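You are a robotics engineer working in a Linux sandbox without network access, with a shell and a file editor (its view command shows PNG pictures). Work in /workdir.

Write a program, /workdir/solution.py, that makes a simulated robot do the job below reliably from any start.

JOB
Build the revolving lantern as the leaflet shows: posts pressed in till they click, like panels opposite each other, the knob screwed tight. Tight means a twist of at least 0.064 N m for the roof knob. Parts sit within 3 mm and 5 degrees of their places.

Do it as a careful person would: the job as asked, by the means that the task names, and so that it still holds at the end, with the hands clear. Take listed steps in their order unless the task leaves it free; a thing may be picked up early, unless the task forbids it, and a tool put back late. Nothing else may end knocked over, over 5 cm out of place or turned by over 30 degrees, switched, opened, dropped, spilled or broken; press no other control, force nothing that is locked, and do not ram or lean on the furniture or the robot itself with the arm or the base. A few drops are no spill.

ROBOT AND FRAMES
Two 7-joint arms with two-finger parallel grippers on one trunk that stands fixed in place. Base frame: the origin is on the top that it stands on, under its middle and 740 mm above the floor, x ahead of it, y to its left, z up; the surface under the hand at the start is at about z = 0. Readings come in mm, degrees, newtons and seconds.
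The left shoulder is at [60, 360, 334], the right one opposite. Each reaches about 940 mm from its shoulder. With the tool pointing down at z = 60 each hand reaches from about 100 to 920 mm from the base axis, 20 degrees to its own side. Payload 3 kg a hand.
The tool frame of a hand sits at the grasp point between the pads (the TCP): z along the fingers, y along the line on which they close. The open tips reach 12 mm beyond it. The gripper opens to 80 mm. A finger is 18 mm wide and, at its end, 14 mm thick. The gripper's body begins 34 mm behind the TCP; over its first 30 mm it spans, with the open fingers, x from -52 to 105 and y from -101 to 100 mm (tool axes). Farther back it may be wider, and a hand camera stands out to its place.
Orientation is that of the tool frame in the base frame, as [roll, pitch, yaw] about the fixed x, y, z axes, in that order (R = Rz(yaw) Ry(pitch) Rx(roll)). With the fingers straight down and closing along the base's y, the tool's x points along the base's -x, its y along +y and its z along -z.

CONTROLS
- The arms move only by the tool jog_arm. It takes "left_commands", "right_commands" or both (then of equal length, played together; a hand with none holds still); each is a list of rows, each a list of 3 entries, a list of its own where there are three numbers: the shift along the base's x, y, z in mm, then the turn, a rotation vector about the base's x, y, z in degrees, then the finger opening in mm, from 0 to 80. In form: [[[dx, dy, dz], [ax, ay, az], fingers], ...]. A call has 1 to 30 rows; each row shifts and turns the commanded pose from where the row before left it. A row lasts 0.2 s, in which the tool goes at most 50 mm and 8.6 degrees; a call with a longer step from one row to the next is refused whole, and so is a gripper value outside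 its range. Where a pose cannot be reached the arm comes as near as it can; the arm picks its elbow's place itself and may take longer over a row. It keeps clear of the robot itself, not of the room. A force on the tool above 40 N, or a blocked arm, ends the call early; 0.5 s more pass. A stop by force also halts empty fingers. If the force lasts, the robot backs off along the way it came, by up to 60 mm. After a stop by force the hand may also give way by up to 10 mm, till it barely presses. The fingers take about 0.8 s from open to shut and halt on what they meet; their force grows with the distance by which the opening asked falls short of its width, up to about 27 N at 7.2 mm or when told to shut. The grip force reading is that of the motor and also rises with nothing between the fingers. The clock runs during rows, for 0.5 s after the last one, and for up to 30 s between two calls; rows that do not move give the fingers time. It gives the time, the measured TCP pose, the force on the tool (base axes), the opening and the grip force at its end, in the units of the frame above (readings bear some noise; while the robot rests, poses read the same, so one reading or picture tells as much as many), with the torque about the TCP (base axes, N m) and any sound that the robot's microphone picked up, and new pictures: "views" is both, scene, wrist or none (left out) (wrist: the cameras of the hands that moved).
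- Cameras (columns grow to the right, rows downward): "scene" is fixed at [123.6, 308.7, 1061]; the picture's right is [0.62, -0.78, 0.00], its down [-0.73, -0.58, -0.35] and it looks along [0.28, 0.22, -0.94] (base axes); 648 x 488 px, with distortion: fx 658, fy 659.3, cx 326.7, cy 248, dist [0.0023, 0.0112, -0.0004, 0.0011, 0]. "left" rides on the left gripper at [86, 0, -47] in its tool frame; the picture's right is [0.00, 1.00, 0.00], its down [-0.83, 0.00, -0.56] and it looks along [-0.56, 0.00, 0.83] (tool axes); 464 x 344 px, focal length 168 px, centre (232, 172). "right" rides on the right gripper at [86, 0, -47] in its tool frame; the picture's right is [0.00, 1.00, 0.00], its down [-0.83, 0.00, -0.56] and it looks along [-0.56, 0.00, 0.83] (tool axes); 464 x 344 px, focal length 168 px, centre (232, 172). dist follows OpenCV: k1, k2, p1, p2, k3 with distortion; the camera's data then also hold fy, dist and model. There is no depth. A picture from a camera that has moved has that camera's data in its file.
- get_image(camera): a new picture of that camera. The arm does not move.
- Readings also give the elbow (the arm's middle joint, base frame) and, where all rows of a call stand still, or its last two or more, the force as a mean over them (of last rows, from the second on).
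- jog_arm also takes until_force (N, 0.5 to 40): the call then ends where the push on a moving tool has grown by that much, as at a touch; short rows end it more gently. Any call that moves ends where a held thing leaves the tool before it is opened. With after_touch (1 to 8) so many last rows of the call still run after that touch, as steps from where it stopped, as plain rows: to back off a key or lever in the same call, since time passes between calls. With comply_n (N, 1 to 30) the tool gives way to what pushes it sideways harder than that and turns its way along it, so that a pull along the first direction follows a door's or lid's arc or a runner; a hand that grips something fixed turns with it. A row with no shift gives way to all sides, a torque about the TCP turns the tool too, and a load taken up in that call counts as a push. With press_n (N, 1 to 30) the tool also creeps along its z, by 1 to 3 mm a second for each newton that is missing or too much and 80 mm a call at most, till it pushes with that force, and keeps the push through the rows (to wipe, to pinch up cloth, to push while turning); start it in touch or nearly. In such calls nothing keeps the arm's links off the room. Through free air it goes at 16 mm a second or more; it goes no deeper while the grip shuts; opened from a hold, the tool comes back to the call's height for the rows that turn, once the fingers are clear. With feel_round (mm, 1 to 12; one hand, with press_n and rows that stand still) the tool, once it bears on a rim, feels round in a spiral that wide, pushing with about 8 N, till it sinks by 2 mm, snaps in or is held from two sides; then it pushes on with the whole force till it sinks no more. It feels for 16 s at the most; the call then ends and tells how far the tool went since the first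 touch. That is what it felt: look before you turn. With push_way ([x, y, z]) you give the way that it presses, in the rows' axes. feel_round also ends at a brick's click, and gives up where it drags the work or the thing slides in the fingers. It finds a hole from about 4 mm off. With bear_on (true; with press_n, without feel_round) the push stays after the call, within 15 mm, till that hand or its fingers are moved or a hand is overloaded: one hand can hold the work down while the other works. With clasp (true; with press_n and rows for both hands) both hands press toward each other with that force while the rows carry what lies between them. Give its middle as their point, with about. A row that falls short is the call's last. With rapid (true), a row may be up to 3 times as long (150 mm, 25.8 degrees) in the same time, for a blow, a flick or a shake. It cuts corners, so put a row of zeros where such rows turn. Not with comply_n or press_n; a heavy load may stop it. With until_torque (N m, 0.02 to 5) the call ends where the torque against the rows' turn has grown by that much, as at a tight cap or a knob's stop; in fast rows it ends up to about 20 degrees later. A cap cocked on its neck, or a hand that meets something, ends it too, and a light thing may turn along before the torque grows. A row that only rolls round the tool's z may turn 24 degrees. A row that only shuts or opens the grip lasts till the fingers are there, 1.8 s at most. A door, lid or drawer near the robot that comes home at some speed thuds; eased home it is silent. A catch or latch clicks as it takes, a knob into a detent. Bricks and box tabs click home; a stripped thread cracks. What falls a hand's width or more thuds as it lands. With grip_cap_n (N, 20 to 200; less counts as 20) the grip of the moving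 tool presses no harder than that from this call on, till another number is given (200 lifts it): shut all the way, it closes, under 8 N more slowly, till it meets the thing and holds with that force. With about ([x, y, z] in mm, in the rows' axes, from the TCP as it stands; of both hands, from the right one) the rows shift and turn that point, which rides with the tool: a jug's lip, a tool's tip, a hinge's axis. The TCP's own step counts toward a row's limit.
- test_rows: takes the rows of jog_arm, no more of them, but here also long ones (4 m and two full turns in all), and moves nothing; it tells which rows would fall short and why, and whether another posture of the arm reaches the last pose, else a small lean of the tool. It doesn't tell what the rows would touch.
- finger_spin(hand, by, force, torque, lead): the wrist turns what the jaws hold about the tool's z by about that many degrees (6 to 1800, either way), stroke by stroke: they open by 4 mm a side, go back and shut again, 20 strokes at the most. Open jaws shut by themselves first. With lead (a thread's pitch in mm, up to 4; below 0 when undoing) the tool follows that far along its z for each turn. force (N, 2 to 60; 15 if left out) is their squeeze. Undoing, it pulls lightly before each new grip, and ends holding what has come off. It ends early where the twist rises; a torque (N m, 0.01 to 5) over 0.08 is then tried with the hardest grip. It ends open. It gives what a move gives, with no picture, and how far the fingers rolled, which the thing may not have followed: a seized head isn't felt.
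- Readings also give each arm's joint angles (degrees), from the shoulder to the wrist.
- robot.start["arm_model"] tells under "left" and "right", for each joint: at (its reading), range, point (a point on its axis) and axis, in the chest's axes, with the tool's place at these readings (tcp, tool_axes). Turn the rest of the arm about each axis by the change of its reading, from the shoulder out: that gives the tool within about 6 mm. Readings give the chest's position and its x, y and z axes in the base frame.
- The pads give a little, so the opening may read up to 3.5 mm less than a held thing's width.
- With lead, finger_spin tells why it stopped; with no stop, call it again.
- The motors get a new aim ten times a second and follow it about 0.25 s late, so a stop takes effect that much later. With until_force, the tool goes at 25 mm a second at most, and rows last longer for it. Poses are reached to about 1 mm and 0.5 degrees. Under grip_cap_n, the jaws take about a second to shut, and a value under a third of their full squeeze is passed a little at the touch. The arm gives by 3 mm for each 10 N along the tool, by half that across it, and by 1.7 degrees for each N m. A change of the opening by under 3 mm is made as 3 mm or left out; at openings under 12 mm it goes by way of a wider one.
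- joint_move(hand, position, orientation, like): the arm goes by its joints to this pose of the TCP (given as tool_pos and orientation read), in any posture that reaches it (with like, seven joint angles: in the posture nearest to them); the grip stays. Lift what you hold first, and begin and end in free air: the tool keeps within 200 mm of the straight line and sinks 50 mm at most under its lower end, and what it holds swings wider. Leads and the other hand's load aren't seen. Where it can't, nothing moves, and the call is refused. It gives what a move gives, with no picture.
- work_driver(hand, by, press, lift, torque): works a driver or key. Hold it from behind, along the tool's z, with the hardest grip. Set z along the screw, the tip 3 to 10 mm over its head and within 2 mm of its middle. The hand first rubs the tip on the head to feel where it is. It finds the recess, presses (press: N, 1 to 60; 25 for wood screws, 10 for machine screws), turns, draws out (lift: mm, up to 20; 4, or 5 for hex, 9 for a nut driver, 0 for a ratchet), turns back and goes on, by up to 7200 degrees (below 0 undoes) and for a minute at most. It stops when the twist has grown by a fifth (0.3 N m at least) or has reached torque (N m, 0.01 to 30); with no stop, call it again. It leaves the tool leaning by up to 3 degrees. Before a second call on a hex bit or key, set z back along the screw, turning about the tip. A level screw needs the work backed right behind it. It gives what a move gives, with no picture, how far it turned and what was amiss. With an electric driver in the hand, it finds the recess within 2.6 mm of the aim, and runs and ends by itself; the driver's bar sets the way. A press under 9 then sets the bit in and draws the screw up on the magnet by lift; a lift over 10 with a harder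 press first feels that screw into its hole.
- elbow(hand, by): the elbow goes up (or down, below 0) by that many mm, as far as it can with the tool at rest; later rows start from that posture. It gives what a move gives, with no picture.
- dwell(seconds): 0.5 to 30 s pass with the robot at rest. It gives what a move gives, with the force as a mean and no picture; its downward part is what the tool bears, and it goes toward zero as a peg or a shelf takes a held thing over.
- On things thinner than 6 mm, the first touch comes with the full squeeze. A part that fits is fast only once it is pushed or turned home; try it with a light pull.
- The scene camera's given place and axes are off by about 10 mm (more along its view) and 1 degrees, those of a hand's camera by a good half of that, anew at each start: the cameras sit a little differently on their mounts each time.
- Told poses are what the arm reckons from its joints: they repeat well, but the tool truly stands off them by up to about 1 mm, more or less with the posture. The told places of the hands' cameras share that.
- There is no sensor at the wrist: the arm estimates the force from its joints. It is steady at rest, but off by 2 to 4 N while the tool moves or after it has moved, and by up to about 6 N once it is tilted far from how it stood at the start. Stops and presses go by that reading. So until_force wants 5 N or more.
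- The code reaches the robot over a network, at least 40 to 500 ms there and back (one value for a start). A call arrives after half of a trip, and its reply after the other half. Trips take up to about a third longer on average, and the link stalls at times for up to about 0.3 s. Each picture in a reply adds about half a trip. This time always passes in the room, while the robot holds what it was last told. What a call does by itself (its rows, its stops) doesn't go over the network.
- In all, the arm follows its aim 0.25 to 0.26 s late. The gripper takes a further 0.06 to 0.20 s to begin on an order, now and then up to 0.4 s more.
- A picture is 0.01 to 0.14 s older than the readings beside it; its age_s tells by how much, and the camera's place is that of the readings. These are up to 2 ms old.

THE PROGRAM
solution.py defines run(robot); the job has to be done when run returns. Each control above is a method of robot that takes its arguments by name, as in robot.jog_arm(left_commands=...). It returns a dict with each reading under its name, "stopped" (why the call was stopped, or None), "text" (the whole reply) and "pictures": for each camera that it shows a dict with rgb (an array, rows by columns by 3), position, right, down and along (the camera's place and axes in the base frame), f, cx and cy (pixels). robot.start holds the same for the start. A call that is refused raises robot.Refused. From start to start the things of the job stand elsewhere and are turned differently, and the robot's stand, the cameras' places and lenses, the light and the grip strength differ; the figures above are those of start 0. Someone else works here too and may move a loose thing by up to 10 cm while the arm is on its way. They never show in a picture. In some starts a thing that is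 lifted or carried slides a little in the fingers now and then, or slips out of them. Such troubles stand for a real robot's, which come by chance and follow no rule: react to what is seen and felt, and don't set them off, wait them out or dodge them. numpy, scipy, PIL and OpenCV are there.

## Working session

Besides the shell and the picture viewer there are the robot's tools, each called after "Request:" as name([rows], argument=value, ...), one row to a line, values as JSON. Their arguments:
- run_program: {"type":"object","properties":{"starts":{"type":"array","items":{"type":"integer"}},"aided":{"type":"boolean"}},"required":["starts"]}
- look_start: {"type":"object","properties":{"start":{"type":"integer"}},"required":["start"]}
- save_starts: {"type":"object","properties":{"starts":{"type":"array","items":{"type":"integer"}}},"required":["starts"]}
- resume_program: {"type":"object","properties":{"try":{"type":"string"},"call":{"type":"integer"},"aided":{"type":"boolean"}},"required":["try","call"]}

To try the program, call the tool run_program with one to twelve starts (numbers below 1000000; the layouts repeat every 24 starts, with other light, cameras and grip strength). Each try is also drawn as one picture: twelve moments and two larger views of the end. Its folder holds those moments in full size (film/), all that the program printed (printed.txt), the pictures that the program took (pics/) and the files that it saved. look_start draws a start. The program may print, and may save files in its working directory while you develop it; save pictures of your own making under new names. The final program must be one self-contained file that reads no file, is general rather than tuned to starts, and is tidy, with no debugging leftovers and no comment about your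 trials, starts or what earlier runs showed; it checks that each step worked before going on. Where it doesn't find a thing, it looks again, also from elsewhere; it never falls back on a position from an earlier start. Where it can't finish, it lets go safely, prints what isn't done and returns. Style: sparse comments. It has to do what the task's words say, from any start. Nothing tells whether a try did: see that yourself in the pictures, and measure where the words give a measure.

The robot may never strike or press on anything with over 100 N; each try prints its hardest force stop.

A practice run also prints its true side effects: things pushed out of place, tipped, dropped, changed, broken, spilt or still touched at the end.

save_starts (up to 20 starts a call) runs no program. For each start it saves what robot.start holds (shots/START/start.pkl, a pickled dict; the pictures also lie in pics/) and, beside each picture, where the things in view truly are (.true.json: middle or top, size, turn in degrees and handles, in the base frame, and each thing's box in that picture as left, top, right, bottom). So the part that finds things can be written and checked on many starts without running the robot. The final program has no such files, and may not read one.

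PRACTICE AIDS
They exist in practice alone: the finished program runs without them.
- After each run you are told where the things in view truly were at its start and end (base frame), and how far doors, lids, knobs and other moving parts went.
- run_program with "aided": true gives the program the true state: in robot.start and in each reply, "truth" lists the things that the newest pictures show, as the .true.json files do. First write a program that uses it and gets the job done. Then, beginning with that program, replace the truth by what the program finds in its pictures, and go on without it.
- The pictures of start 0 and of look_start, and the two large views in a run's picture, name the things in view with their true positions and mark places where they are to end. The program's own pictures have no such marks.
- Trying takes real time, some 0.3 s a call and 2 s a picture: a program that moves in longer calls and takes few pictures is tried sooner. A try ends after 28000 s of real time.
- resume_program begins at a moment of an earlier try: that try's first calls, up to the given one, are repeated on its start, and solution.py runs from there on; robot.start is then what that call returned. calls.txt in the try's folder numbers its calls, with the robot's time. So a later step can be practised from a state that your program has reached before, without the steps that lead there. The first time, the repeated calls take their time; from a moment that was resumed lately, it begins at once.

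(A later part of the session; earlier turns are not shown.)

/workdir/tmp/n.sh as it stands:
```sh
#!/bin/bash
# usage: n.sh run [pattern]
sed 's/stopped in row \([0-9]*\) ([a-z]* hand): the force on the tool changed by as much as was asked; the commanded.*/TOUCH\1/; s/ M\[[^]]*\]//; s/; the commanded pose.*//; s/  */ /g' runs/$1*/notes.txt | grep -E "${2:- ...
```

```bash
cd /workdir; L=$(grep -n "PEEK roof" runs/060_start48/notes.txt | cut -d: -f1); tmp/n.sh 060_start48 . 210 | tail -n +$L | grep -v "^posture" | head -150
```

```text
PEEK roof [([416.0, 274.0, 11.0], 0), ([417.0, 274.0, 87.0], 0)]
#138 search knob [[0.91, 0.9, 91.99], [0.91, 0.9, 91.99], [0.91, 0.63, 0.0]] [276.81 748.95 13.44]
== left 2.39 tilt 22 yaw -175 [0. 0.] 
== stand 40.00 [403.07 524. 19.02] 26.00
#139 refit knob [ 0.62 -0.07 -0.34 -0.15 1.75 0.4 ] 0.91
#140 refit knob [-0.15 -0.09 0.16 -0.06 0.68 0.19] 0.88
down [ 0.28 0.1 -0.61] l t775 [265. 747.9 17. ] F[1.1 0.7 0.5] gap 45.0/0 
shut l t777 [265. 747.8 17. ] F[1. 0.7 0.6] gap 25.2/30 
set l t788 [403.5 523.1 19. ] F[-0.2 -2.3 -0.6] gap 25.2/30 
#141 search knob [[0.92, 0.88, 0.0]] [411.21 523.19 0. ]
== left 0.88 tilt 0 yaw -180 [0. 0.] 
#142 refit knob [-0.54 -0. -0.03 -0. -0. 0. ] 0.98
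#143 refit knob [ 0.01 0. -0.03 -0. -0. 0. ] 0.10
Setback: the knob could not be reached: the knob is not where it was
#144 search knob [[0.92, 0.9, 0.0]] [390.7 617.35 0. ]
== left 0.88 tilt 0 yaw 100 [0. 0.] 
#145 refit knob [-0.03 0.03 -0.04 -0. -0. 0. ] 0.84
#146 refit knob [-0.02 -0.02 -0.09 -0.01 0. 0. ] 0.86
down [-0.08 0.13 0.08] l t854 [390.8 617.3 14.3] F[1.7 0.7 0.2] gap 43.6/0 
shut l t856 [390.8 617.2 14.3] F[1.6 0.6 0.1] gap 25.2/30 
== left 0.88 tilt 0 yaw -148 [0. 0.] 
#147 held knob 0.87 1.79 1.78
 err knob [-0.2 -0.4 -0. ] tilt 0 1.3
#148 lantern [ 0.37 -0.07 -0.05 0.06 -0.07 -0.06] 0.91
#149 held knob 0.82 1.75 1.80
 err knob [-0.4 -0.5 0.1] tilt 1 0.3
#150 lantern [ 0.11 0.24 0.12 0.04 -0.07 -0.06] 0.89
off [0.36 0.49 0. ] [-0.02 -0.33 0.01]
#151 held knob 0.85 1.82 1.84
 err knob [-1. 0. 0.3] tilt 1 0.3
#152 lantern [ 0.19 0.06 -0.07 0.08 -0.12 -0.01] 0.86
off [-0.74 0.24 0.37] [ 0.14 0.29 -0.07]
in 206.91 l t873 [416.1 274.7 220.6] F[ 1.5 0.6 -3.3] gap 25.1/30 TOUCH4
MISS knob 9.90
#153 held knob 0.88 1.84 1.87
 err knob [-0.9 -0.5 -0.1] tilt 0 0.5
#154 lantern [ 2.24 1.02 0.22 -0.02 0.03 -0.14] 0.39
#155 lantern [ 7.71 -8.05 0.85 -0.04 0.03 -0.05] 0.42
Setback: the base is not seen where it was
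#156 lantern [-0.58 -0.04 -4.02 -0.11 0.07 0.15] 0.57
#157 lantern [ 3.41 -1.66 1.08 0.02 -0.04 -1.9 ] 0.18
#158 lantern [ 3.35 1.47 1.8 0.04 -0.03 -0.54] 0.20
#159 lantern [-2.76 0.97 -0.72 0.01 -0.02 0.11] 0.18
#160 lantern [-9.66 4.21 0.75 0.01 0.02 -1.83] 0.24
#161 lantern [-4.19 5.21 -1.59 0.03 -0.01 0.25] 0.25
#162 lantern [ 4.28 5.09 -1.34 -0. 0.01 1.7 ] 0.21
#163 lantern [-5.98 -3.05 -2.66 -0.04 0.05 -0.06] 0.29
#164 lantern [ 3.6 -4.89 -2.3 -0.02 0.03 0.53] 0.21
#165 lantern [ 0.06 8.32 -0.77 0.01 0. 1.51] 0.18
#166 lantern [-1.58 -1.08 -0.17 0.03 -0. 6.58] 0.22
#167 lantern [-3.08 -2.73 1.1 0. -0.01 5.61] 0.17
#168 lantern [ 1.99 -2.75 -0.64 0. -0.02 5.67] 0.14
#169 lantern [ 1.34 -3.63 -1.17 0. -0. 0.38] 0.19
#170 lantern [-0.42 1.74 -0.48 -0.01 -0. -5.71] 0.17
#171 lantern [ 8.35 1.58 -0.18 0.01 -0.01 -2.77] 0.19
#172 lantern [-5.33 -0.26 -2.04 0. 0.04 0.14] 0.21
#173 lantern [-1.68 3.16 -1.02 -0. -0.01 -8.23] 0.18
#174 lantern [-2.81 1.75 -0.71 0.01 -0. -3.71] 0.18
#175 lantern [-5.38 4.66 1.08 -0.04 -0.03 -0.88] 0.20
#176 lantern [-0.71 5.29 -2.26 -0. 0.03 0.82] 0.19
#177 lantern [-3. -2.72 0.08 0.01 -0.01 -3.87] 0.14
#178 lantern [ 2.69 -0.22 0.53 -0.01 0. 2.35] 0.12
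#179 lantern [-2.31 -1.55 0.17 -0.01 0. 0.64] 0.22
#180 lantern [ 1.76 -4.94 0.87 -0.01 0. 7.9 ] 0.24
#181 lantern [ 1.77 0.53 0.12 0. -0.01 -0.67] 0.16
#182 lantern [ 3.29 0.65 -0.57 -0.02 -0. 0.48] 0.15
#183 lantern [ 0.37 -0.94 0.21 0.01 -0. -1.68] 0.17
#184 lantern [-1.06 -2.03 0.01 -0.01 -0.02 0.55] 0.22
#185 lantern [ 0. 1.01 0.33 0.02 0.01 -2.84] 0.17
#186 lantern [ 4.93 3.48 0.58 -0.01 -0.01 -1.76] 0.13
#187 lantern [ 0.2 1.24 0.16 0.01 -0. 2.03] 0.19
#188 lantern [-2.3 -1.53 0.67 -0.01 0.02 -0.98] 0.16
#189 lantern [ 1.72 -0.31 0.2 -0.01 -0.01 -3.62] 0.19
#190 lantern [ 3.54 -2.38 0.65 0.01 -0.02 -0.76] 0.21
#191 lantern [-0.88 -0.75 -0.28 -0.01 0.01 0.53] 0.19
#192 lantern [-0.06 1.46 -0.21 0. -0.01 -8.91] 0.15
#193 lantern [-0.91 2.46 -0.81 -0.01 0. 0.72] 0.20
#194 lantern [-1.66 4.63 -0.57 -0.01 0.04 0.78] 0.14
#195 lantern [-1.63 0.36 -0.69 -0.01 0.01 2.03] 0.20
#196 lantern [ 2.7 -0.1 -0.48 -0.02 0.03 0.6 ] 0.15
#197 lantern [-0.5 -2.13 -0.35 -0.02 0.02 1.14] 0.21
#198 lantern [ 1.42 -1.19 -0.42 0.01 0.01 -0.73] 0.18
#199 lantern [-3.81 -1.94 -0.18 -0.02 -0. -3.44] 0.16
#200 lantern [ 1.15 -1.32 -1.85 0.02 -0.03 0.72] 0.18
#201 lantern [-0.66 -0.56 -0.17 -0. 0.01 -1.22] 0.13
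#202 lantern [ 1.23 -2.45 0.59 0. -0.01 0.87] 0.17
#203 lantern [-3.68 -0.03 0.85 -0.01 -0. 1.64] 0.15
#204 lantern [ 2.83 -0.09 -0.07 -0.01 -0.01 2.4 ] 0.17
#205 lantern [-2.39 -2.12 0.22 0.01 0.01 3.68] 0.18
#206 lantern [ 0.09 -0.38 -0.3 0. -0.01 -0.6 ] 0.11
#207 lantern [-1.02 -1.8 -0.24 -0.01 0. 1.66] 0.19
#208 lantern [ 4.02 0.91 0.61 -0.02 -0.02 -2.57] 0.16
#209 lantern [ 2.8 0.05 0.09 -0. 0.01 -1.52] 0.17
#210 lantern [-0.64 -1.5 0.27 -0. 0.01 0.45] 0.17
#211 lantern [ 3.43 -2.62 -0.28 0.02 -0. -0.22] 0.18
#212 lantern [ 1.15 -1.62 -0.03 0.01 0. 1.18] 0.21
#213 lantern [-3.17 2.42 0.3 0. -0.02 2.06] 0.20
#214 lantern [-3.98 -0.49 -0.08 -0.01 0.01 3.1 ] 0.16
#215 lantern [-4.37 -3.61 0.7 0. 0.02 1.02] 0.18
#216 lantern [ 1.22 -0.64 -0.04 -0.02 0.01 -3.51] 0.21
#217 lantern [ -2.1 -0.7 -0.35 0. 0. -10.01] 0.21
#218 lantern [ 2.36 -1.84 -0.11 0.01 0. 2.6 ] 0.12
#219 lantern [0.52 1.09 0.53 0.02 0. 3.52] 0.17
#220 lantern [ 0.13 0.04 0.15 0.01 -0. -1.11] 0.16
#221 lantern [ 1.24 -2.4 -0.09 0.03 0.02 -7.32] 0.23
#222 lantern [-1.84 -3.64 -0.11 -0.01 -0. 4.88] 0.17
#223 lantern [-4.26 -2.04 1.09 0.01 0.01 1.92] 0.14
#224 lantern [-0.79 2.52 -0.28 -0.02 -0. -3.04] 0.19
#225 lantern [-1.24 -0.33 -0.2 0. 0.01 -0.82] 0.14
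#226 lantern [-2.35 -0.02 -1.15 -0.02 0.03 1.3 ] 0.14
#227 lantern [ 0.69 5.6 -0.13 -0.02 -0.01 -2.92] 0.13
#228 lantern [-1.66 -0.09 -0.42 -0.01 0. 8.46] 0.17
#229 lantern [-2.32 3.67 -0.32 -0.01 -0.01 -0.47] 0.14
#230 lantern [-1.22 -5.55 -0.37 -0.02 -0.01 0.57] 0.21
#231 lantern [ 3.78 1.57 0.15 0. -0. -4.36] 0.16
#232 lantern [ 2.31 -3.12 -0.58 0. -0.03 0.52] 0.26
#233 lantern [ 2.82 2.17 0.38 -0.01 -0.01 -0.09] 0.20
#234 lantern [ 2.72 -1.54 -0.06 0.02 -0.01 3.13] 0.17
#235 lantern [ 2.29 1.11 -0.21 -0.04 -0.02 5.76] 0.20
#236 lantern [ 0.27 -2.23 0.44 0.02 -0.01 -3.05] 0.17
#237 lantern [ 0.2 -0.71 -0.01 0. -0. -2.76] 0.13
#238 lantern [-3.86 -3.13 0.06 0. -0.02 1.42] 0.10
#239 lantern [-1.99 -3.83 0.45 0. 0.01 1.9 ] 0.19
#240 lantern [-0.82 -3.35 -0. 0. 0.01 0.48] 0.20
#241 lantern [ 5.77 1.61 0.09 -0.03 -0.04 7.68] 0.21
#242 lantern [-1.57 1.43 -0.18 -0.01 -0. 1.53] 0.19
#243 lantern [ 0.96 -3.82 0.18 0.01 0. -0.73] 0.19
#244 lantern [ 2.27 0.37 0.45 0.01 -0.02 -3.66] 0.13
#245 lantern [ 1.86 0.77 -0.81 0.01 0.01 -0.29] 0.14
#246 lantern [-0.96 1.98 0.09 0. -0. 1.88] 0.13
#247 lantern [ 2.44 -1.57 -0.03 -0.01 0. 2.78] 0.18
#248 lantern [ 1.02 -0.95 -0.28 0.02 0. -1.29] 0.21
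#249 lantern [ 0.59 3.49 -0.83 0. -0.04 -0.14] 0.20
#250 lantern [-1.83 0.29 -0.25 0. -0.01 0. ] 0.17
#251 lantern [-0.69 -1.39 -1.3 0.01 -0.01 0.82] 0.17
#252 lantern [ 2.47 2.09 -0.4 0.01 -0.02 6.66] 0.18
#253 search knob [] None
UNWOUND right 2.27 [-96. -8. -3. 118. -0. 79. 0.] r t1004 [ -21.1 -832. 380.1] F[-1.5 0.8 -2.3] gap 0.0/23 
#254 search knob [[0.76, 0.37, 0.0], [0.75, 0.36, 0.0], [0.76, 0.34, 92.0], [0.76, 0.31, 92.0]] [343.44 574.91 0. ]
#255 search knob [] None
#256 search knob [[0.77, 0.43, 0.0], [0.76, 0.33, 0.0], [0.77, 0.32, 92.0], [0.77, 0.31, 92.0]] [343.5 574.58 0. ]
#257 search knob [] None
EXC Traceback (most recent call last):
 File "solution.py", line 2365, in run
 try: d.survey(); d.compare(); d.build(); d.note('DONE')
 ~~~~~~~^^
 File "solution.py", line 2271, in build
 self.install("knob", [self.fitted("roof")[0].seat @ flat(z=61)])
 ~~~~~~~~~~~~^^^^^^^^^^^^^^^^^^^^^^^^^^^^^^^^^^^^^^^^^^^^^^^^^^^^
 File "solution.py", line 2347, in install
```

```bash
cd /workdir; sed -n 156,444p src/g_handle.py
```

```text
            if arm.tool[2, 3] > 300:
                with contextlib.suppress(Blocked):
                    arm.swing(self.polar(arm, bearing, np.clip(radius, 440, 560), 380, -10))
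            self.note("UNWOUND", arm.hand, arm.swivel(), arm.joints.round(), arm=arm)

    def use(self, arm):
        if self.active not in (None, arm):
            self.park(self.active)
        self.active = arm
        self.unwind(arm)

    def rate(self, arm, tools, gap, space, top, carried=None):
        """The prices of coming down to the tool poses from the height `top`, a row for each way, and the ways' slants."""
        tools = np.array(tools)
        own, cost = arm.strain(tools), np.full(len(tools), 80.0)
        if (own < 20).any():
            cost[own < 20] = space.cost(arm, tools[own < 20], gap)
        bearing, radius = self.arms[0].bearing(tools[:, :3, 3])
        prices, slants = np.full((4, len(tools)), 99.0), np.zeros((4, len(tools), 3))
        for row, side in enumerate((None, 0, 65, -65)):
            which = np.flatnonzero((cost < 50) & (side is None or (radius < 290) & (carried is not None)))
            if not len(which):
                break
            if row:
                angle = np.radians(bearing + side)
                slants[row] = 0.9 * np.column_stack([np.cos(angle), np.sin(angle), 0 * angle])
            rises = (18, 45, 75, 108, 200) if row else (45, 100, 200)
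            way = np.array([raised(tools[k], np.clip(top - tools[k, 2, 3], 0, rise), slants[row, k])
                            for rise in rises for k in which])
            strain = np.maximum(own[which], arm.strain(way).reshape(len(rises), -1).max(0))
            passing = space.cost(arm, way, gap, carried).reshape(len(rises), -1).max(0) + 0.8 if row else 0
            prices[row, which] = strain + 60 * (strain >= 20) + np.maximum(cost[which], passing) + 0.8 * (row > 0)
        return prices, slants

    def pick(self, options, test):
        """What `test` gives for the cheapest option (price, arm, tool, slant, ...) that passes it."""
        def mark(arm, tool, slant):
            return np.concatenate([[arm.shoulder[1]], 1.6 * tool[:3, :3].ravel(), tool[:3, 3] / 60, slant])

        options = [option for option in options if option[0] < 56]
        marks = np.reshape([mark(*option[1:4]) for option in options], (-1, 16))
        prices = np.array([option[0] for option in options])
        for entry in self.shunned:
            prices += 15 * np.exp(-0.5 * ((marks - mark(*entry)) ** 2).sum(1))
        for _ in range(min(len(options), 90)):
            k = prices.argmin()
            result = test(*options[k][1:])
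            self.note("==" if result else "  no", options[k][1].hand, float(options[k][0]), "tilt %.0f yaw %.0f" % (180 - lean_of(options[k][2]), yaw_of(options[k][2])),
                      options[k][3][:2], "" if result else options[k][1].refusal[22:])
            if result:
                return result
            prices += 3 * np.exp(-((marks - marks[k]) ** 2).sum(1))
            prices[k] = np.inf
        return None

    def refit(self, thing, views, shift=3.0, reaches=(6, 4, 2, 2), frame=None):
        """The share of the thing's edges that the views show near where it was, and its frame there."""
        frame = thing.frame if frame is None else frame
        x, share, layout = refine(thing.kind, frame, views, self.around(frame[:3, 3], thing), shift, reaches)
        self.note("refit", thing.kind, x, share, entries=layout(x))
        return share, layout(x)[0][3]

    def refit_leaning(self, thing, views):
        """Like refit, for the spindle or the drum in its place, which may have tipped to the wall of the lamp's hole."""
        upright = self.base.frame @ thing.seat
        others = self.around(thing.place, thing, *[t for t in self.things if t.kind == "spindle"])

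        def layout(x):
            frame = swayed(upright, x, (0, 0, 29 - thing.seat[2, 3]))
            return [(view, view.camera, thing.shape, frame, others) for view in views]

        starts = [np.zeros(6)] + [np.append(np.zeros(3), turn((0, 0, yaw)) @ (3.5, 0, 0)) for yaw in range(0, 360, 30)]
        x, share, _ = max((fit(layout, (0.5, 0.5, 0.5, 3, 3, 0.1), (3, 2, 2), start) for start in starts), key=lambda entry: entry[1])
        self.note("leaning", thing.kind, x, share, entries=layout(x))
        return share, layout(x)[0][3]

    def refit_lantern(self, views, shift=2.0, reaches=(5, 3, 2, 2)):
        held = [self.load.thing] if self.load else []
        parts = [self.base] + [t for t in self.things if t.seat is not None and t not in held
                               and t.kind in ("post", "panel", "frame", "roof")]
        others = self.around(self.base.place, *parts, *held) + [(t.shape, self.load.frame) for t in held]
        hiders = [others + [(t.shape, t.frame) for t in parts if t is not part] for part in parts]
        start = moved(self.base.frame, -self.base.place[2] * UP)

        def layout(x):
            frame = swayed(start, x)
            return [(view, view.camera, part.shape, frame if part is self.base else frame @ part.seat, hider)
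                    for view in views for part, hider in zip(parts, hiders)]

        x, share, _ = fit(layout, (shift, shift, 0.3, 0.05, 0.05, shift), reaches)
        self.note("lantern", x, share, entries=layout(x))
        return share, swayed(start, x)

    def place_lantern(self, frame):
        self.base.frame = flat(*frame[:3, 3], yaw_of(frame))
        for part in self.things:
            if part.seat is not None:
                part.frame = self.base.frame @ part.seat

    def refit_held(self, load, view):
        """Measures how the thing lies in the fingers, where it may have slid."""
        thing, panel = load.thing, load.thing.kind == "panel"
        others = self.around(view.tool[:3, 3], thing)
        spin = 2.0 if thing.kind == "roof" else 0.4
        swing = 0.3 if thing.kind in SLIM else 0.8
        down = -view.tool[2, :3] * (1, 0, 1)

        def attempt(slide, pitch, give):
            origin = nudge([*(slide * down), 0, pitch, 0]) @ load.origin
            spread = (0.2, 0.3, give, swing, 0.2, spin) if panel else (0.7 * give, 0.3, 0.7 * give, swing, give, spin)
            x, share, level = fit(lambda x: [(view, view.camera, thing.shape, view.tool @ nudge(x) @ origin, others)],
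                                  spread, (4, 3, 2, 2))
            held = nudge(x) @ origin
            if panel:
                level = 0.012 * support(held, 1) + share
            return share + level, share, held

        def support(held, end):
            return np.interp(view.project(apply(view.tool @ held, ends[end]))[1], *supports[end])

        if panel:
            ends, supports = panel_ends(view, load.origin)
        worth, share, held = attempt(0, 0, 1)
        slides = (0,) if thing.kind == "spindle" else (0, 3, 6, 10, 14, 18, -4)
        pitches = (0,) if panel or thing.kind == "spindle" and down[0] < -0.5 else (0, -5, 5)
        best = max((attempt(slide, pitch, 2) for slide in slides for pitch in pitches), key=lambda entry: entry[0])
        self.note("held", thing.kind, share, worth, best[0], entries=[(view, view.camera, thing.shape, view.tool @ held, others)])
        if best[0] > worth + 0.17 and best[1] > FAIR[thing.kind] - 0.12:
            _, share, held = best
            self.note("SLID", (held @ inverse(load.origin))[:3, 3], turn_of(held @ inverse(load.origin)))
            load.origin, load.slid = held, load.slid + max((held - load.origin)[:3, 3] @ down, 0)
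        if panel:
            pitch = max(np.arange(-9, 9, 0.2), key=lambda p: support(nudge([0, 0, 0, 0, p, 0]) @ held, 0) - 0.5 * abs(p))
            held = nudge([0, 0, 0, 0, np.sign(pitch) * max(abs(pitch) - 0.3, 0), 0]) @ held
            self.note("  pitch", pitch)
        if share > FAIR[thing.kind] - 0.15:
            load.held = held
        self.check(load)

    def plan(self, thing, seats):
        """Ways to take the thing, each with the ways to bring it to one of the frames `seats`."""
        _, width, opening, _, alike = GRIPS[thing.grip]
        space, plans = self.space(thing), []
        for arm, (grasp, price) in itertools.product(self.arms, grasps(thing)):
            holds = [flat(yaw=yaw) @ grasp for yaw in alike]
            top = 170 + grasp[2, 3]
            tools = thing.frame @ np.array(holds)
            if (tools[:, 2, 2] > -0.5).all():
                continue
            take, slants = self.rate(arm, tools, opening, space, top, thing.points(inverse(grasp)))
            roll = np.abs(tools[:, 2, 1])
            take += 12 * (1 - roll / roll.max()) if thing.grip == "tip" else 25 * roll * thing.fallen
            if take.min() > 56:
                continue
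            give = self.rate(arm, [seat @ hold for seat in seats for hold in holds], width + 12, space, top)[0][0]
            goals = [seats[j // len(holds)] @ holds[j % len(holds)] for j in np.argsort(give)[:6] if give[j] < 56]
            price += give.min() + 0.2 * (arm is not self.active) + 15 * self.hindered.count((arm, thing))
            plans += [(price + take[row, i], arm, tools[i], slants[row, i], top, goals)
                      for row, i in np.argwhere(take < 56)]
        return plans

    def feasible(self, arm, grasp, slant, top, goals):
        """Asks the robot whether it reaches all the way down to the grasp and on to one of the goals."""
        self.use(arm)
        way = [raised(grasp, rise, slant) for rise in (max(top - grasp[2, 3], 130), 108, 55, knee(grasp))]
        there = self.way(arm, way[0], 200, onward=way[1:] + [grasp] + way[::-1])
        for goal in goals if there else []:
            if self.way(arm, goal, top, there):
                return arm, grasp, slant, top, goal
        return None

    def choose(self, thing, seats, most=56):
        return self.pick([plan for plan in self.plan(thing, seats) if plan[0] < most], self.feasible)

    def seize(self, arm, thing, grasp, slant, top, opening=None):
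        """Comes down on the thing with some looks at it and grips it."""
        arm.opening = float(opening or GRIPS[thing.grip][2])
        views, planned, hold = [], thing.frame, inverse(thing.frame) @ grasp
        above = raised(grasp, max(top - grasp[2, 3], 130), slant)
        try:
            for side in (70, -70) * (thing.kind in SLIM and not thing.fallen):
                aside = moved(above, side * above[:3, 1])
                if not views and arm.strain([aside])[0] < 10 and self.way(arm, aside, 200):
                    self.travel(arm, aside, 200, look=True)
                    views.append(arm.view())
            self.travel(arm, above, 200)
        except Blocked:
            self.shunned += [(arm, grasp, slant)] * 3
            raise
        arm.make_way([raised(grasp, rise, slant) for rise in (108, 80, 55, knee(grasp), 0)])
        try:
            for rise, reaches in ((108, (8, 5, 3, 2)), (55, (5, 3, 2, 2))):
                self.settle(arm, raised(thing.frame @ hold, rise, slant), look=True, **({"until_force": 12} if rise < 100 else {}))
                views.append(arm.view())
                share, frame = self.refit(thing, views, reaches=reaches) if thing.seat is None else self.refit_leaning(thing, views)
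                if share < FAIR[thing.kind] - 0.15 or apart(frame, planned) > 12:
                    raise Lost(thing, "is not where it was")
                thing.frame = frame
            grasp = thing.frame @ hold
            grasp = moved(grasp, max(2.2 - hand_points([grasp], arm.opening)[0, :, 2].min(), 0) * UP)
            arm.go(raised(grasp, knee(grasp), slant), grasp, step=9, rest=1, until_force=9)
            self.note("down", (inverse(grasp) @ arm.tool)[:3, 3], arm=arm)
            if apart(arm.tool, grasp) > 4.5:
                raise Blocked("the %s hand was stopped over the %s" % (arm.hand, thing.kind))
        except Failed as trouble:
            if isinstance(trouble, Blocked):
                self.shunned.append((arm, grasp, slant))
            self.withdraw(arm, thing.frame @ hold, slant)
            raise Lost(thing, "could not be reached: %s" % trouble)
        held = inverse(arm.tool) @ thing.frame
        arm.grip(shut_to(thing, held))
        self.note("shut", arm=arm)
        held[1, 3] -= apply(held, hold[:3, 3])[1]
        self.load = Load(arm, thing, held, slant)
        return self.load

    def withdraw(self, arm, grasp, slant):
        rises = [rise for rise in (knee(grasp), 108, 170) if rise > arm.tool[2, 3] - grasp[2, 3]]
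        arm.go(arm.tool, *[raised(grasp, rise, slant) for rise in rises], step=30)

    def take(self, arm, thing, grasp, slant, top, opening=None):
        """Grips the thing and lifts the hand to the height `top`."""
        load, grasp = self.seize(arm, thing, grasp, slant, top, opening), arm.tool
        try:
            self.check_load()
            if thing.kind in SLIM and not thing.fallen and lean_of(thing.frame) > 1.5:
                load.source = flat(*thing.place, yaw_of(thing.frame))
                grasp = load.source @ inverse(load.held)
                arm.go(grasp, step=3, swing=1.5, rest=1)
            arm.go(raised(grasp, knee(grasp), slant), raised(grasp, knee(grasp) + 8, slant), step=7, look=bool(thing.holder))
            self.check_load()
            if thing.holder and self.holder_hangs(load):
                self.set_down(load)
                raise Lost(thing, "is stuck in its holder")
            arm.go(raised(grasp, 108, slant), raised(grasp, max(top - grasp[2, 3], 109), slant), step=30)
            self.check_load()
        except Lost:
            arm.opening = float(opening or GRIPS[thing.grip][2])
            self.withdraw(arm, grasp, slant)
            raise
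        return load

    def holder_hangs(self, load):
        holder, view = load.thing.holder, load.arm.view()
        others = [(load.thing.shape, load.frame)] + self.around(holder.place, holder, load.thing)
        stays, hangs = (refine_group([(holder.shape, np.eye(4))], frame, [view], others, (5, 5, 2, 3, 3, 3), reaches=(9, 6, 3, 2))[0]
                        for frame in (holder.frame, load.frame @ inverse(load.source) @ holder.frame))
        self.note("holder", stays, hangs)
        return hangs > max(stays + 0.1, 0.6)

    def check_load(self):
        load = self.load
        if load and load.arm.gap < load.least:
            self.load = None
            self.note("LOST", load.thing.kind, arm=load.arm)
            load.thing.frame = flat(*load.frame[:2, 3])
            raise Lost(load.thing, "is not in the fingers")

    def release(self, rise=60.0):
        load, self.load = self.load, None
        arm, load.thing.frame = load.arm, load.frame
        arm.grip(load.gap + (10 if load.thing.kind == "panel" else 14))
        arm.go(moved(arm.tool, rise * UP), step=15, look=True)

    def put_back(self, load):
        """Sets the held thing down where it was taken from."""
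        arm, goal = load.arm, load.source @ inverse(load.held)
        arm.go(moved(arm.tool, max(250 - arm.tool[2, 3], 1) * UP), step=15)
        self.travel(arm, raised(goal, 130, load.slant), max(goal[2, 3] + 170, 250))
        arm.go(raised(goal, 108, load.slant), raised(goal, knee(goal), load.slant), step=8, until_force=7)
        self.set_down(load)
        self.withdraw(arm, goal, load.slant)

    def set_down(self, load):
        load.arm.go(moved(load.source @ inverse(load.held), -UP), step=8, until_force=7)
        self.load, load.thing.frame = None, load.source
        load.arm.grip(load.gap + 14)

    def back_off(self):
        """Sets down what is held, in its old place if that can be done, and lifts the hand clear."""
        arm = self.active
        try:
            if self.load:
                self.put_back(self.load)
        except Failed:
            if self.load:
                arm.go(moved(arm.tool, (15 - arm.tool[2, 3]) * UP), step=8, until_force=6)
                self.release()
        arm.go(moved(arm.tool, max(240 - arm.tool[2, 3], 1) * UP), step=25, until_force=15)
```

```bash
cd /workdir; L=$(grep -n "^dragged" runs/060_start60/notes.txt | cut -d: -f1); tmp/n.sh 060_start60 . 200 | tail -n +$((L-42)) | grep -v -E "^posture" | head -75; grep -n -A3 -B6 " 44[0-9]\.[0-9] s" runs/060_start60/calls.txt | head -30
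```

```text
shut r t358 [441.6 247.7 39.4] F[-1.2 0.9 1.5] gap 54.7/24 
== right 0.85 tilt 12 yaw -6 [0. 0.] 
#32 held drum 0.72 1.51 1.51
 err drum [1.1 0.4 0.7] tilt 0 1.6
#33 lantern [-0.08 0.21 -0.07 -0. -0. 0.1 ] 0.83
#34 held drum 0.68 1.47 1.50
 err drum [ 0.4 -0.4 0.9] tilt 2 0.8
#35 lantern [ 0.22 -0.21 -0.05 -0. -0. 0.01] 0.87
off [ 0.24 1.15 -0.2 ] [ 0.8 -0.12 -0.17]
#36 held drum 0.71 1.55 1.58
 err drum [ 0.9 -0.1 0.6] tilt 2 0.5
#37 lantern [-0.26 0.05 -0.05 -0. -0. 0.01] 0.83
off [ 0.27 -0.74 0.46] [-0.46 0.22 -0.09]
in 58.61 r t380 [252. 198.2 97.6] F[0.2 2.5 0.1] gap 56.2/30 TOUCH18
 truth lantern base [250.0, 197.0, 11.0] 64.00 0 [0.0, 22.0]
 truth picture drum [252.0, 198.0, 87.0] -67.00 0 [58.0, 116.0]
#38 lantern [ 0.16 0.04 -0.03 -0. -0. -0.07] 0.89
#39 leaning drum [ 0.01 0.16 0.92 -0.37 0.58 -0. ] 0.91
seat drum 0.91 [-0.27 -0.38 0.92] [ 0.43 -0.54 -0. ]
UNWOUND right 2.17 [-96. -7. -3. 118. -1. 79. 0.] r t399 [ -23.3 -832.7 380.2] F[-0.3 0.4 -1.2] gap 69.2/0 
== left 4.15 tilt 10 yaw 179 [0. 0.] 
#40 refit post [ 0.12 0.3 -0.04 0.06 -0.09 -0.37] 0.86
#41 refit post [-0.07 0.03 0.18 -0.03 0.07 0.29] 0.87
down [ 0.19 -0.04 0.08] l t420 [430.7 560.9 114.1] F[1.5 1.1 0.3] gap 35.7/0 
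shut l t422 [430.6 560.9 114.2] F[1.8 0.9 0.1] gap 17.9/40 
holder 0.77 0.19
== left 0.75 tilt 10 yaw 154 [0. 0.] 
#42 held post 0.92 1.81 1.80
 err post [ 0.7 -0.3 -0.7] tilt 1 1.0
#43 lantern [-0.42 -0.66 0.25 0.01 0. -0.11] 0.97
#44 held post 0.91 1.87 1.87
 err post [ 0.3 -0.1 -1.1] tilt 0 0.2
#45 lantern [-0.15 0.32 0.04 0.01 0. 0.01] 1.00
off [-0.85 0.1 0.37] [-0.06 0.2 -0.45]
#46 held post 0.94 1.94 1.94
 err post [ 0.5 0. -0.4] tilt 1 0.4
#47 lantern [ 0.35 -0.19 0.23 0.01 0.01 -0.05] 1.00
off [ 1.04 -0.74 -0.25] [-0.31 -0.25 0.11]
in 11.57 l t441 [274.6 124.7 120. ] F[-0.3 1.5 0.1] gap 17.9/40 
dragged [396. 180.] l t449 [418.8 108.1 120.1] F[-3.2 -1.1 -0.5] gap 17.9/41 heard: thud
#48 lantern [ 1.45 -2.29 0.09 0. 0. 1.96] 0.44
#49 lantern [-5.98 0.99 0.13 0.01 0. 2.01] 0.95
press l t457 [413.9 110.2 144.5] F[-2.2 1.7 17.1] gap 10.3/0 heard: snap
 truth lantern base [388.0, 181.0, 11.0] 66.00 0 [0.0, 22.0]
 truth picture drum [419.0, 219.0, 51.0] -40.00 180 [22.0, 80.0]
 truth grooved post [416.0, 110.0, 78.0] -114.00 0 [9.0, 146.0]
#50 lantern [-0.06 -0.2 0.05 -0. 0.01 0.13] 0.92
#51 refit post [-0.05 0.19 -0.08 0.12 0.05 -0.39] 0.88
seat post 0.88 [-0.12 0.16 -0.08] [ 0.09 0.1 -0.39]
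#52 leaning drum [ 0.1 -0.07 0.08 4.36 -0.8 -0. ] 0.26
 truth lantern base [388.0, 181.0, 11.0] 66.00 0 [0.0, 22.0]
 truth picture drum [419.0, 219.0, 51.0] -40.00 180 [22.0, 80.0]
#53 lantern [ 0.1 0.24 -0. 0.04 0.01 -0.03] 0.85
#54 leaning drum [-0.19 -0.2 -0.24 3.18 -0.07 0. ] 0.29
 truth lantern base [388.0, 181.0, 11.0] 66.00 0 [0.0, 22.0]
 truth picture drum [419.0, 219.0, 51.0] -40.00 180 [22.0, 80.0]
#55 lantern [ 0.02 -0.02 0.08 0.02 0. 0.01] 0.85
#56 leaning drum [-0. -0.04 -0.05 2.98 -0.91 0. ] 0.28
 truth lantern base [388.0, 181.0, 11.0] 66.00 0 [0.0, 22.0]
 truth picture drum [419.0, 219.0, 51.0] -40.00 180 [22.0, 80.0]
#57 lantern [ 0.08 -0.14 0.03 0.03 0. -0.02] 0.85
#58 leaning drum [-0.08 -0.14 -0.1 2.66 -0.41 0. ] 0.30
 truth lantern base [388.0, 181.0, 11.0] 66.00 0 [0.0, 22.0]
 truth picture drum [419.0, 219.0, 51.0] -40.00 180 [22.0, 80.0]
#59 lantern [0.2 0.13 0.04 0.04 0.01 0.01] 0.86
#60 leaning drum [-0.11 -0.11 -0.01 2.56 -0.54 0. ] 0.29
 truth lantern base [388.0, 181.0, 11.0] 66.00 0 [0.0, 22.0]
 truth picture drum [419.0, 219.0, 51.0] -40.00 180 [22.0, 80.0]
#61 lantern [-0.21 -0.02 0.03 0.02 -0.01 0.03] 0.85
#62 leaning drum [-0.22 -0.07 -0.07 2.94 -0.84 0. ] 0.28
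 truth lantern base [388.0, 181.0, 11.0] 66.00 0 [0.0, 22.0]
 truth picture drum [419.0, 219.0, 51.0] -40.00 180 [22.0, 80.0]
#63 lantern [-0.14 -0.06 -0.08 0.03 0.01 -0.03] 0.85
#64 refit drum [-0.22 -5.52 -0.09 0. 0. 0. ] 0.22
#65 search drum [] None
191-191 430.6 s jog_arm
192-192 431.9 s elbow
193-193 433.7 s jog_arm
194-194 434.1 s test_rows
195-195 437.2 s jog_arm
196-196 439.2 s jog_arm
197:197 441.4 s jog_arm
198:198 448.6 s jog_arm
199-199 450.0 s jog_arm
200-200 451.3 s jog_arm
201-201 452.7 s jog_arm
```

```bash
cd /workdir; for d in runs/0[3-6]*_start0 runs/060_start60 runs/060_start48; do [ -f $d/notes.txt ] && echo $d SLID $(grep -c SLID $d/notes.txt) LOST $(grep -c ^LOST $d/notes.txt) grips $(grep -c ^shut $d/notes.txt); done; grep -h -A2 "^dragged" runs/0[4-6]*/notes.txt | grep -E "^dragged|lantern" | sed 's/ M\[[^]]*\]//' | cut -c1-140 | awk '/^dragged/{printf "\n%s", $0; next}{printf " |%s", $0}' | sed 's/  */ /g' | cut -c1-230 | head -50; cat src/g_right.py
```

```text
runs/036_start0 SLID 0 LOST 0 grips 0
runs/046_start0 SLID 1 LOST 0 grips 24
runs/047_start0 SLID 0 LOST 0 grips 0
runs/048_start0 SLID 5 LOST 0 grips 10
runs/060_start60 SLID 0 LOST 0 grips 5
runs/060_start48 SLID 0 LOST 0 grips 15

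dragged [420. 204.] l t356 [444.5 131.1 117.4] F[-1.5 0.6 -2.8] gap 18.2/32 | truth lantern base [419.0, 203.0, 11.0] 64.00 0 [0.0, 22.0]
dragged [396. 180.] l t345 [471.1 178.7 119.9] F[-1.9 1.4 1.2] gap 18.0/23 | truth lantern base [387.0, 186.0, 11.0] -136.00 0 [0.0, 22.0]
dragged [396. 180.] l t346 [462.8 144.1 119.8] F[-0.1 2. -1. ] gap 18.0/27 | truth lantern base [391.0, 181.0, 11.0] 108.00 0 [0.0, 22.0]
dragged [408. 144.] l t390 [466.7 95.9 121.3] F[-2.7 -1. -1.4] gap 18.0/35 | truth lantern base [399.0, 143.0, 11.0] 96.00 0 [0.0, 22.0]
dragged [420. 276.] l t403 [493.8 257.2 119. ] F[-1.1 0.7 -0.7] gap 18.0/27 |#44 lantern [-0.68 -1.84 -0.1 -0. -0. 1.62] 0.61 |#45 lantern [-3.63 -3.66 -0.07 -0. -0.01 1.39] 0.78
dragged [396. 180.] l t398 [471.6 178. 119.7] F[-2.4 1.6 1.6] gap 18.0/23 |#48 lantern [-1.99 0.95 0.05 -0. -0. -0.01] 0.37 |#49 lantern [-7.67 7.06 0.02 -0. 0.01 0.07] 0.74
dragged [408. 216.] l t404 [483.6 218.9 120. ] F[-1.3 -0.2 -0.6] gap 18.0/41 |#45 lantern [-3.26 -1.25 0.31 -0. 0.02 2.01] 0.87
dragged [228. -24.] l t474 [302.5 -44.4 119.3] F[-0.6 1.7 2. ] gap 18.2/25 |#50 lantern [-0.62 3.5 0.07 -0. 0. -2.89] 0.70 |#51 lantern [-0.53 3.5 0.07 0. 0. -2.82] 0.71
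dragged [420. 276.] l t404 [493.2 256.6 119.9] F[-3.8 1.2 -0.8] gap 18.0/27 heard: thud |#44 lantern [-0.55 -1.99 0.14 0. 0. 1.09] 0.44 |#45 lantern [ 1.02 -3.75 -0. 0. 0. 3.94] 0.40
dragged [ 240. -132.] l t446 [191. -74. 120.1] F[-0.4 0.6 1.5] gap 18.0/37 |#47 lantern [-4.04 -3.63 0.27 0. -0. -2.41] 0.89
dragged [336. 72.] l t552 [393.3 23.1 118.6] F[-2.3 1. -2.3] gap 18.0/35 |#48 lantern [-2.21 0.45 -0.02 -0. -0. 0.26] 0.78
dragged [408. 216.] l t397 [483.2 218.8 120.5] F[-0.5 -1.1 -0.6] gap 18.0/41 |#44 lantern [-3.81 -0.86 0.31 -0. 0.02 2.13] 0.83
dragged [228. -24.] l t505 [302.4 -43.7 119.5] F[-1.2 1.6 1.2] gap 18.2/25 |#49 lantern [ 0.6 3.57 0.03 -0. 0.01 -2.34] 0.71 |#50 lantern [ 0.54 3.61 0. 0. 0.01 -2.39] 0.72
dragged [420. 276.] l t365 [493.7 257. 119. ] F[-1.9 0.7 0.3] gap 18.0/29 |#44 lantern [-3.66 -2.71 0.23 0.01 0. 0.86] 0.84
dragged [396. 180.] l t449 [418.8 108.1 120.1] F[-3.2 -1.1 -0.5] gap 17.9/41 heard: thud |#48 lantern [ 1.45 -2.29 0.09 0. 0. 1.96] 0.44 |#49 lantern [-5.98 0.99 0.13 0.01 0. 2.01] 0.95
dragged [420. 204.] l t418 [496.8 203.4 120. ] F[-0.8 -0.4 1.7] gap 17.9/34 |#47 lantern [ 0.38 -1.65 -0. 0. -0. 0.92] 0.32 |#48 lantern [-5.39 4.16 0.15 0. 0. 0.86] 0.87
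dragged [396. 180.] l t426 [462.3 143.3 121. ] F[-4.1 2.1 0.2] gap 17.9/35 |#48 lantern [0.86 0.29 0.05 0. 0. 0.88] 0.40 |#49 lantern [-6.86 -2.06 0.14 -0. 0. 0.74] 0.74


# ---------------------------------------------------------------- things that lie on their side or their head

FACINGS = np.arange(0, 360, 15)


def turning_ways(thing):
    """The hand's yaw from the thing's heading, its tilts for taking and for setting down, the grip's place along
    the thing, and a price. Equal tilts only carry the thing elsewhere."""
    lean = lean_of(thing.frame)
    if not thing.fallen:
        return [(yaw, tilt, tilt, 0, 0) for yaw in FACINGS for tilt in (-24, -36, -46, -50)]
    if thing.kind in RODS:
        return [(yaw, tilt, tilt + sign * 5 * round((lean - 90) / 5), along, abs(along) / 15)
                for yaw, sign in ((0, 1), (180, -1)) for tilt in (0, -24, 20, -40) for along in (0, 15, -25, 40)]
    wanted = 78 if lean > 104 or thing.kind == "drum" else 62
    tips = [(first, second, 0, 0.3 * abs(second - first - wanted))
            for first in (-34, -40, -46) for second in (22, 29, 36) if abs(second - first - wanted) < 8]
    ways = [(yaw, *tip) for yaw in (FACINGS if lean > 135 else [0]) for tip in tips]
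    ways += [(180, second, first, 0, price) for first, second, _, price in tips]
    for yaw, tilt in itertools.product(FACINGS, (0, -24, -36, -46, -50)):
        crosswise = abs(wrap(yaw, 180)) > 29 and lean < 135
        ways.append((yaw, tilt, tilt, 5 * (crosswise and thing.kind == "knob"),
                     (abs(wrap(yaw, 90)) / 6 + 2 * crosswise) * (lean < 135) + 2 * (tilt < -46)))
    return ways


class Righter(Finder):
    def clearance(self, *without):
        """For each cell of the table, the distance to the nearest thing or edge."""
        heights = height_map([(t.shape, t.frame) for t in self.things if t not in without])
        free = (np.maximum(heights, self.clutter) < 4) & self.table & (GRID[..., 0] > 70)
        for arm in self.arms:
            free &= arm.bearing(GRID)[1] > 100
        return cv2.distanceTransform(free.astype(np.uint8), cv2.DIST_L2, 5) * CELL

    def open_spots(self, free):
        radii = np.array([arm.bearing(GRID)[1] for arm in self.arms])
        worth, spots = np.minimum(free, 140) - 0.3 * np.maximum(np.abs(radii - 480) - 90, 0).min(0) - 0.5 * np.maximum(280 - radii[0], 0), []
        while len(spots) < 8 and worth.max() > 40:
            spots.append(GRID.reshape(-1, 2)[worth.argmax()])
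            worth[np.linalg.norm(GRID - spots[-1], axis=2) < 70] = 0
        return np.reshape(spots, (-1, 2))

    def turnings(self, thing, toll):
        """Plans to take a fallen thing and set it down in the open: turned towards upright, or, for
        the price `toll`, only carried to where it can be turned next."""
        space, free = self.space(thing), self.clearance(thing)
        spots, ways, slim = self.open_spots(free), turning_ways(thing), thing.kind in RODS
        middle, points = apply(thing.frame, (0, 0, MIDDLE[thing.kind])), thing.points(thing.frame)
        heading, inverted = np.degrees(np.arctan2(thing.frame[1, 2], thing.frame[0, 2])), lean_of(thing.frame) > 135
        forward = np.array([turn((0, 0, facing))[:2, 0] for facing in FACINGS])
        opening = min(GRIPS[thing.kind][2] + 8, 80)

        @functools.cache
        def prices(arm, tilt, ahead=0.0):
            z = max(least_height(tilt), 30 * (thing.kind == "drum"))
            tools = [pose((*spot + ahead * way, z), downward(facing, tilt)) for spot in spots for facing, way in zip(FACINGS, forward)]
            return self.rate(arm, tools, opening, space, 190)[0][0].reshape(len(spots), -1)

        grasps = []
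        for yaw, first, _, along, _ in ways:
            axes = downward(heading + yaw, first)
            centre = middle + along * thing.frame[:3, 2] + turn((0, 0, heading + yaw)) @ (0.7 * max(-42 - first, 0), 0, 0)
            centre += min(((points - centre) @ axes[:, 2]).min() + 30, 0) * axes[:, 2] * (not slim)
            grasps.append(pose((*centre[:2], max(centre[2], least_height(first))), axes))
        room = free[cells(spots[:, None, None] + forward[:, None] * np.linspace(-70, 70, 7)[:, None] * slim)].min(2)
        onward = np.min([prices(arm, -44, 40.0 * slim) for arm in self.arms], 0) + 99 * (room < 25) if len(spots) else None
        plans = []
        for arm in self.arms if len(spots) else []:
            take, slants = self.rate(arm, grasps, opening, space, 190, NOTHING)
            for k in np.flatnonzero(take.min(0) < 40):
                (yaw, first, second, _, price), local = ways[k], apply(inverse(grasps[k]), np.vstack([middle, points]))
                if np.abs(local[:, 1]).max() > 33:
                    continue
                carried = slim or first == second
                give = prices(arm, second) + 0.02 * np.maximum(110 - free[cells(spots)], 0)[:, None]
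                if carried and inverted:
                    give = give + onward.min(1, keepdims=True)
                elif carried or inverted:
                    give = give + np.roll(onward, yaw // 15 if carried else 12 * (first > second), 1)
                low = 0.5 - (local @ downward(0, second)[2]).min()
                goals = []
                for i, j in zip(*np.unravel_index(np.argsort(give, None)[:4], give.shape)):
                    axes = downward(FACINGS[j], second)
                    goals.append(pose((*spots[i] - (axes @ local[0])[:2], max(low, least_height(second))), axes))
                price += toll * carried + give.min() + 0.5 * max(least_height(second) - low, 0)
                plans += [(take[row, k] + price, arm, grasps[k], slants[row, k], 190, goals) for row in range(len(take))]
        return plans

    def prepare(self, thing, seats):
        """A plan to fit the thing, which is first stood up or carried into the open if need be. A post or
        the spindle may be fitted from lying, with a tilted hand."""
        toll = 16
        for _ in range(7):
            movable = thing.kind in FALLEN or thing.kind in RODS and thing.fallen
            direct = thing.kind not in FALLEN or not thing.fallen
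            plan = direct and self.choose(thing, seats, 22 if movable and (thing.fallen or thing.kind == "knob") else 56)
            if plan:
                return plan
            plan = movable and self.pick(self.turnings(thing, toll), self.feasible)
            if not plan:
                break
            arm, grasp, slant, top, goal = plan
            toll = 16 if abs(lean_of(goal) - lean_of(grasp)) > 3 else toll + 10
            width = 2 * np.abs(thing.points(inverse(grasp) @ thing.frame)[:, 1]).max()
            self.note("== stand", 180 - lean_of(goal), goal[:3, 3], width)
            self.take(arm, thing, grasp, slant, top, min(width + 19, 80))
            self.travel(arm, moved(goal, 25 * UP), top)
            arm.go(moved(goal, -UP), step=6, until_force=6)
            self.note("set", arm=arm)
            self.release()
            self.find(thing)
        plan = (thing.kind not in FALLEN or not thing.fallen) and self.choose(thing, seats)
        if not plan:
            self.park(self.active)
            raise Setback("there is no way to bring the %s to its place" % thing.kind)
        return plan
```

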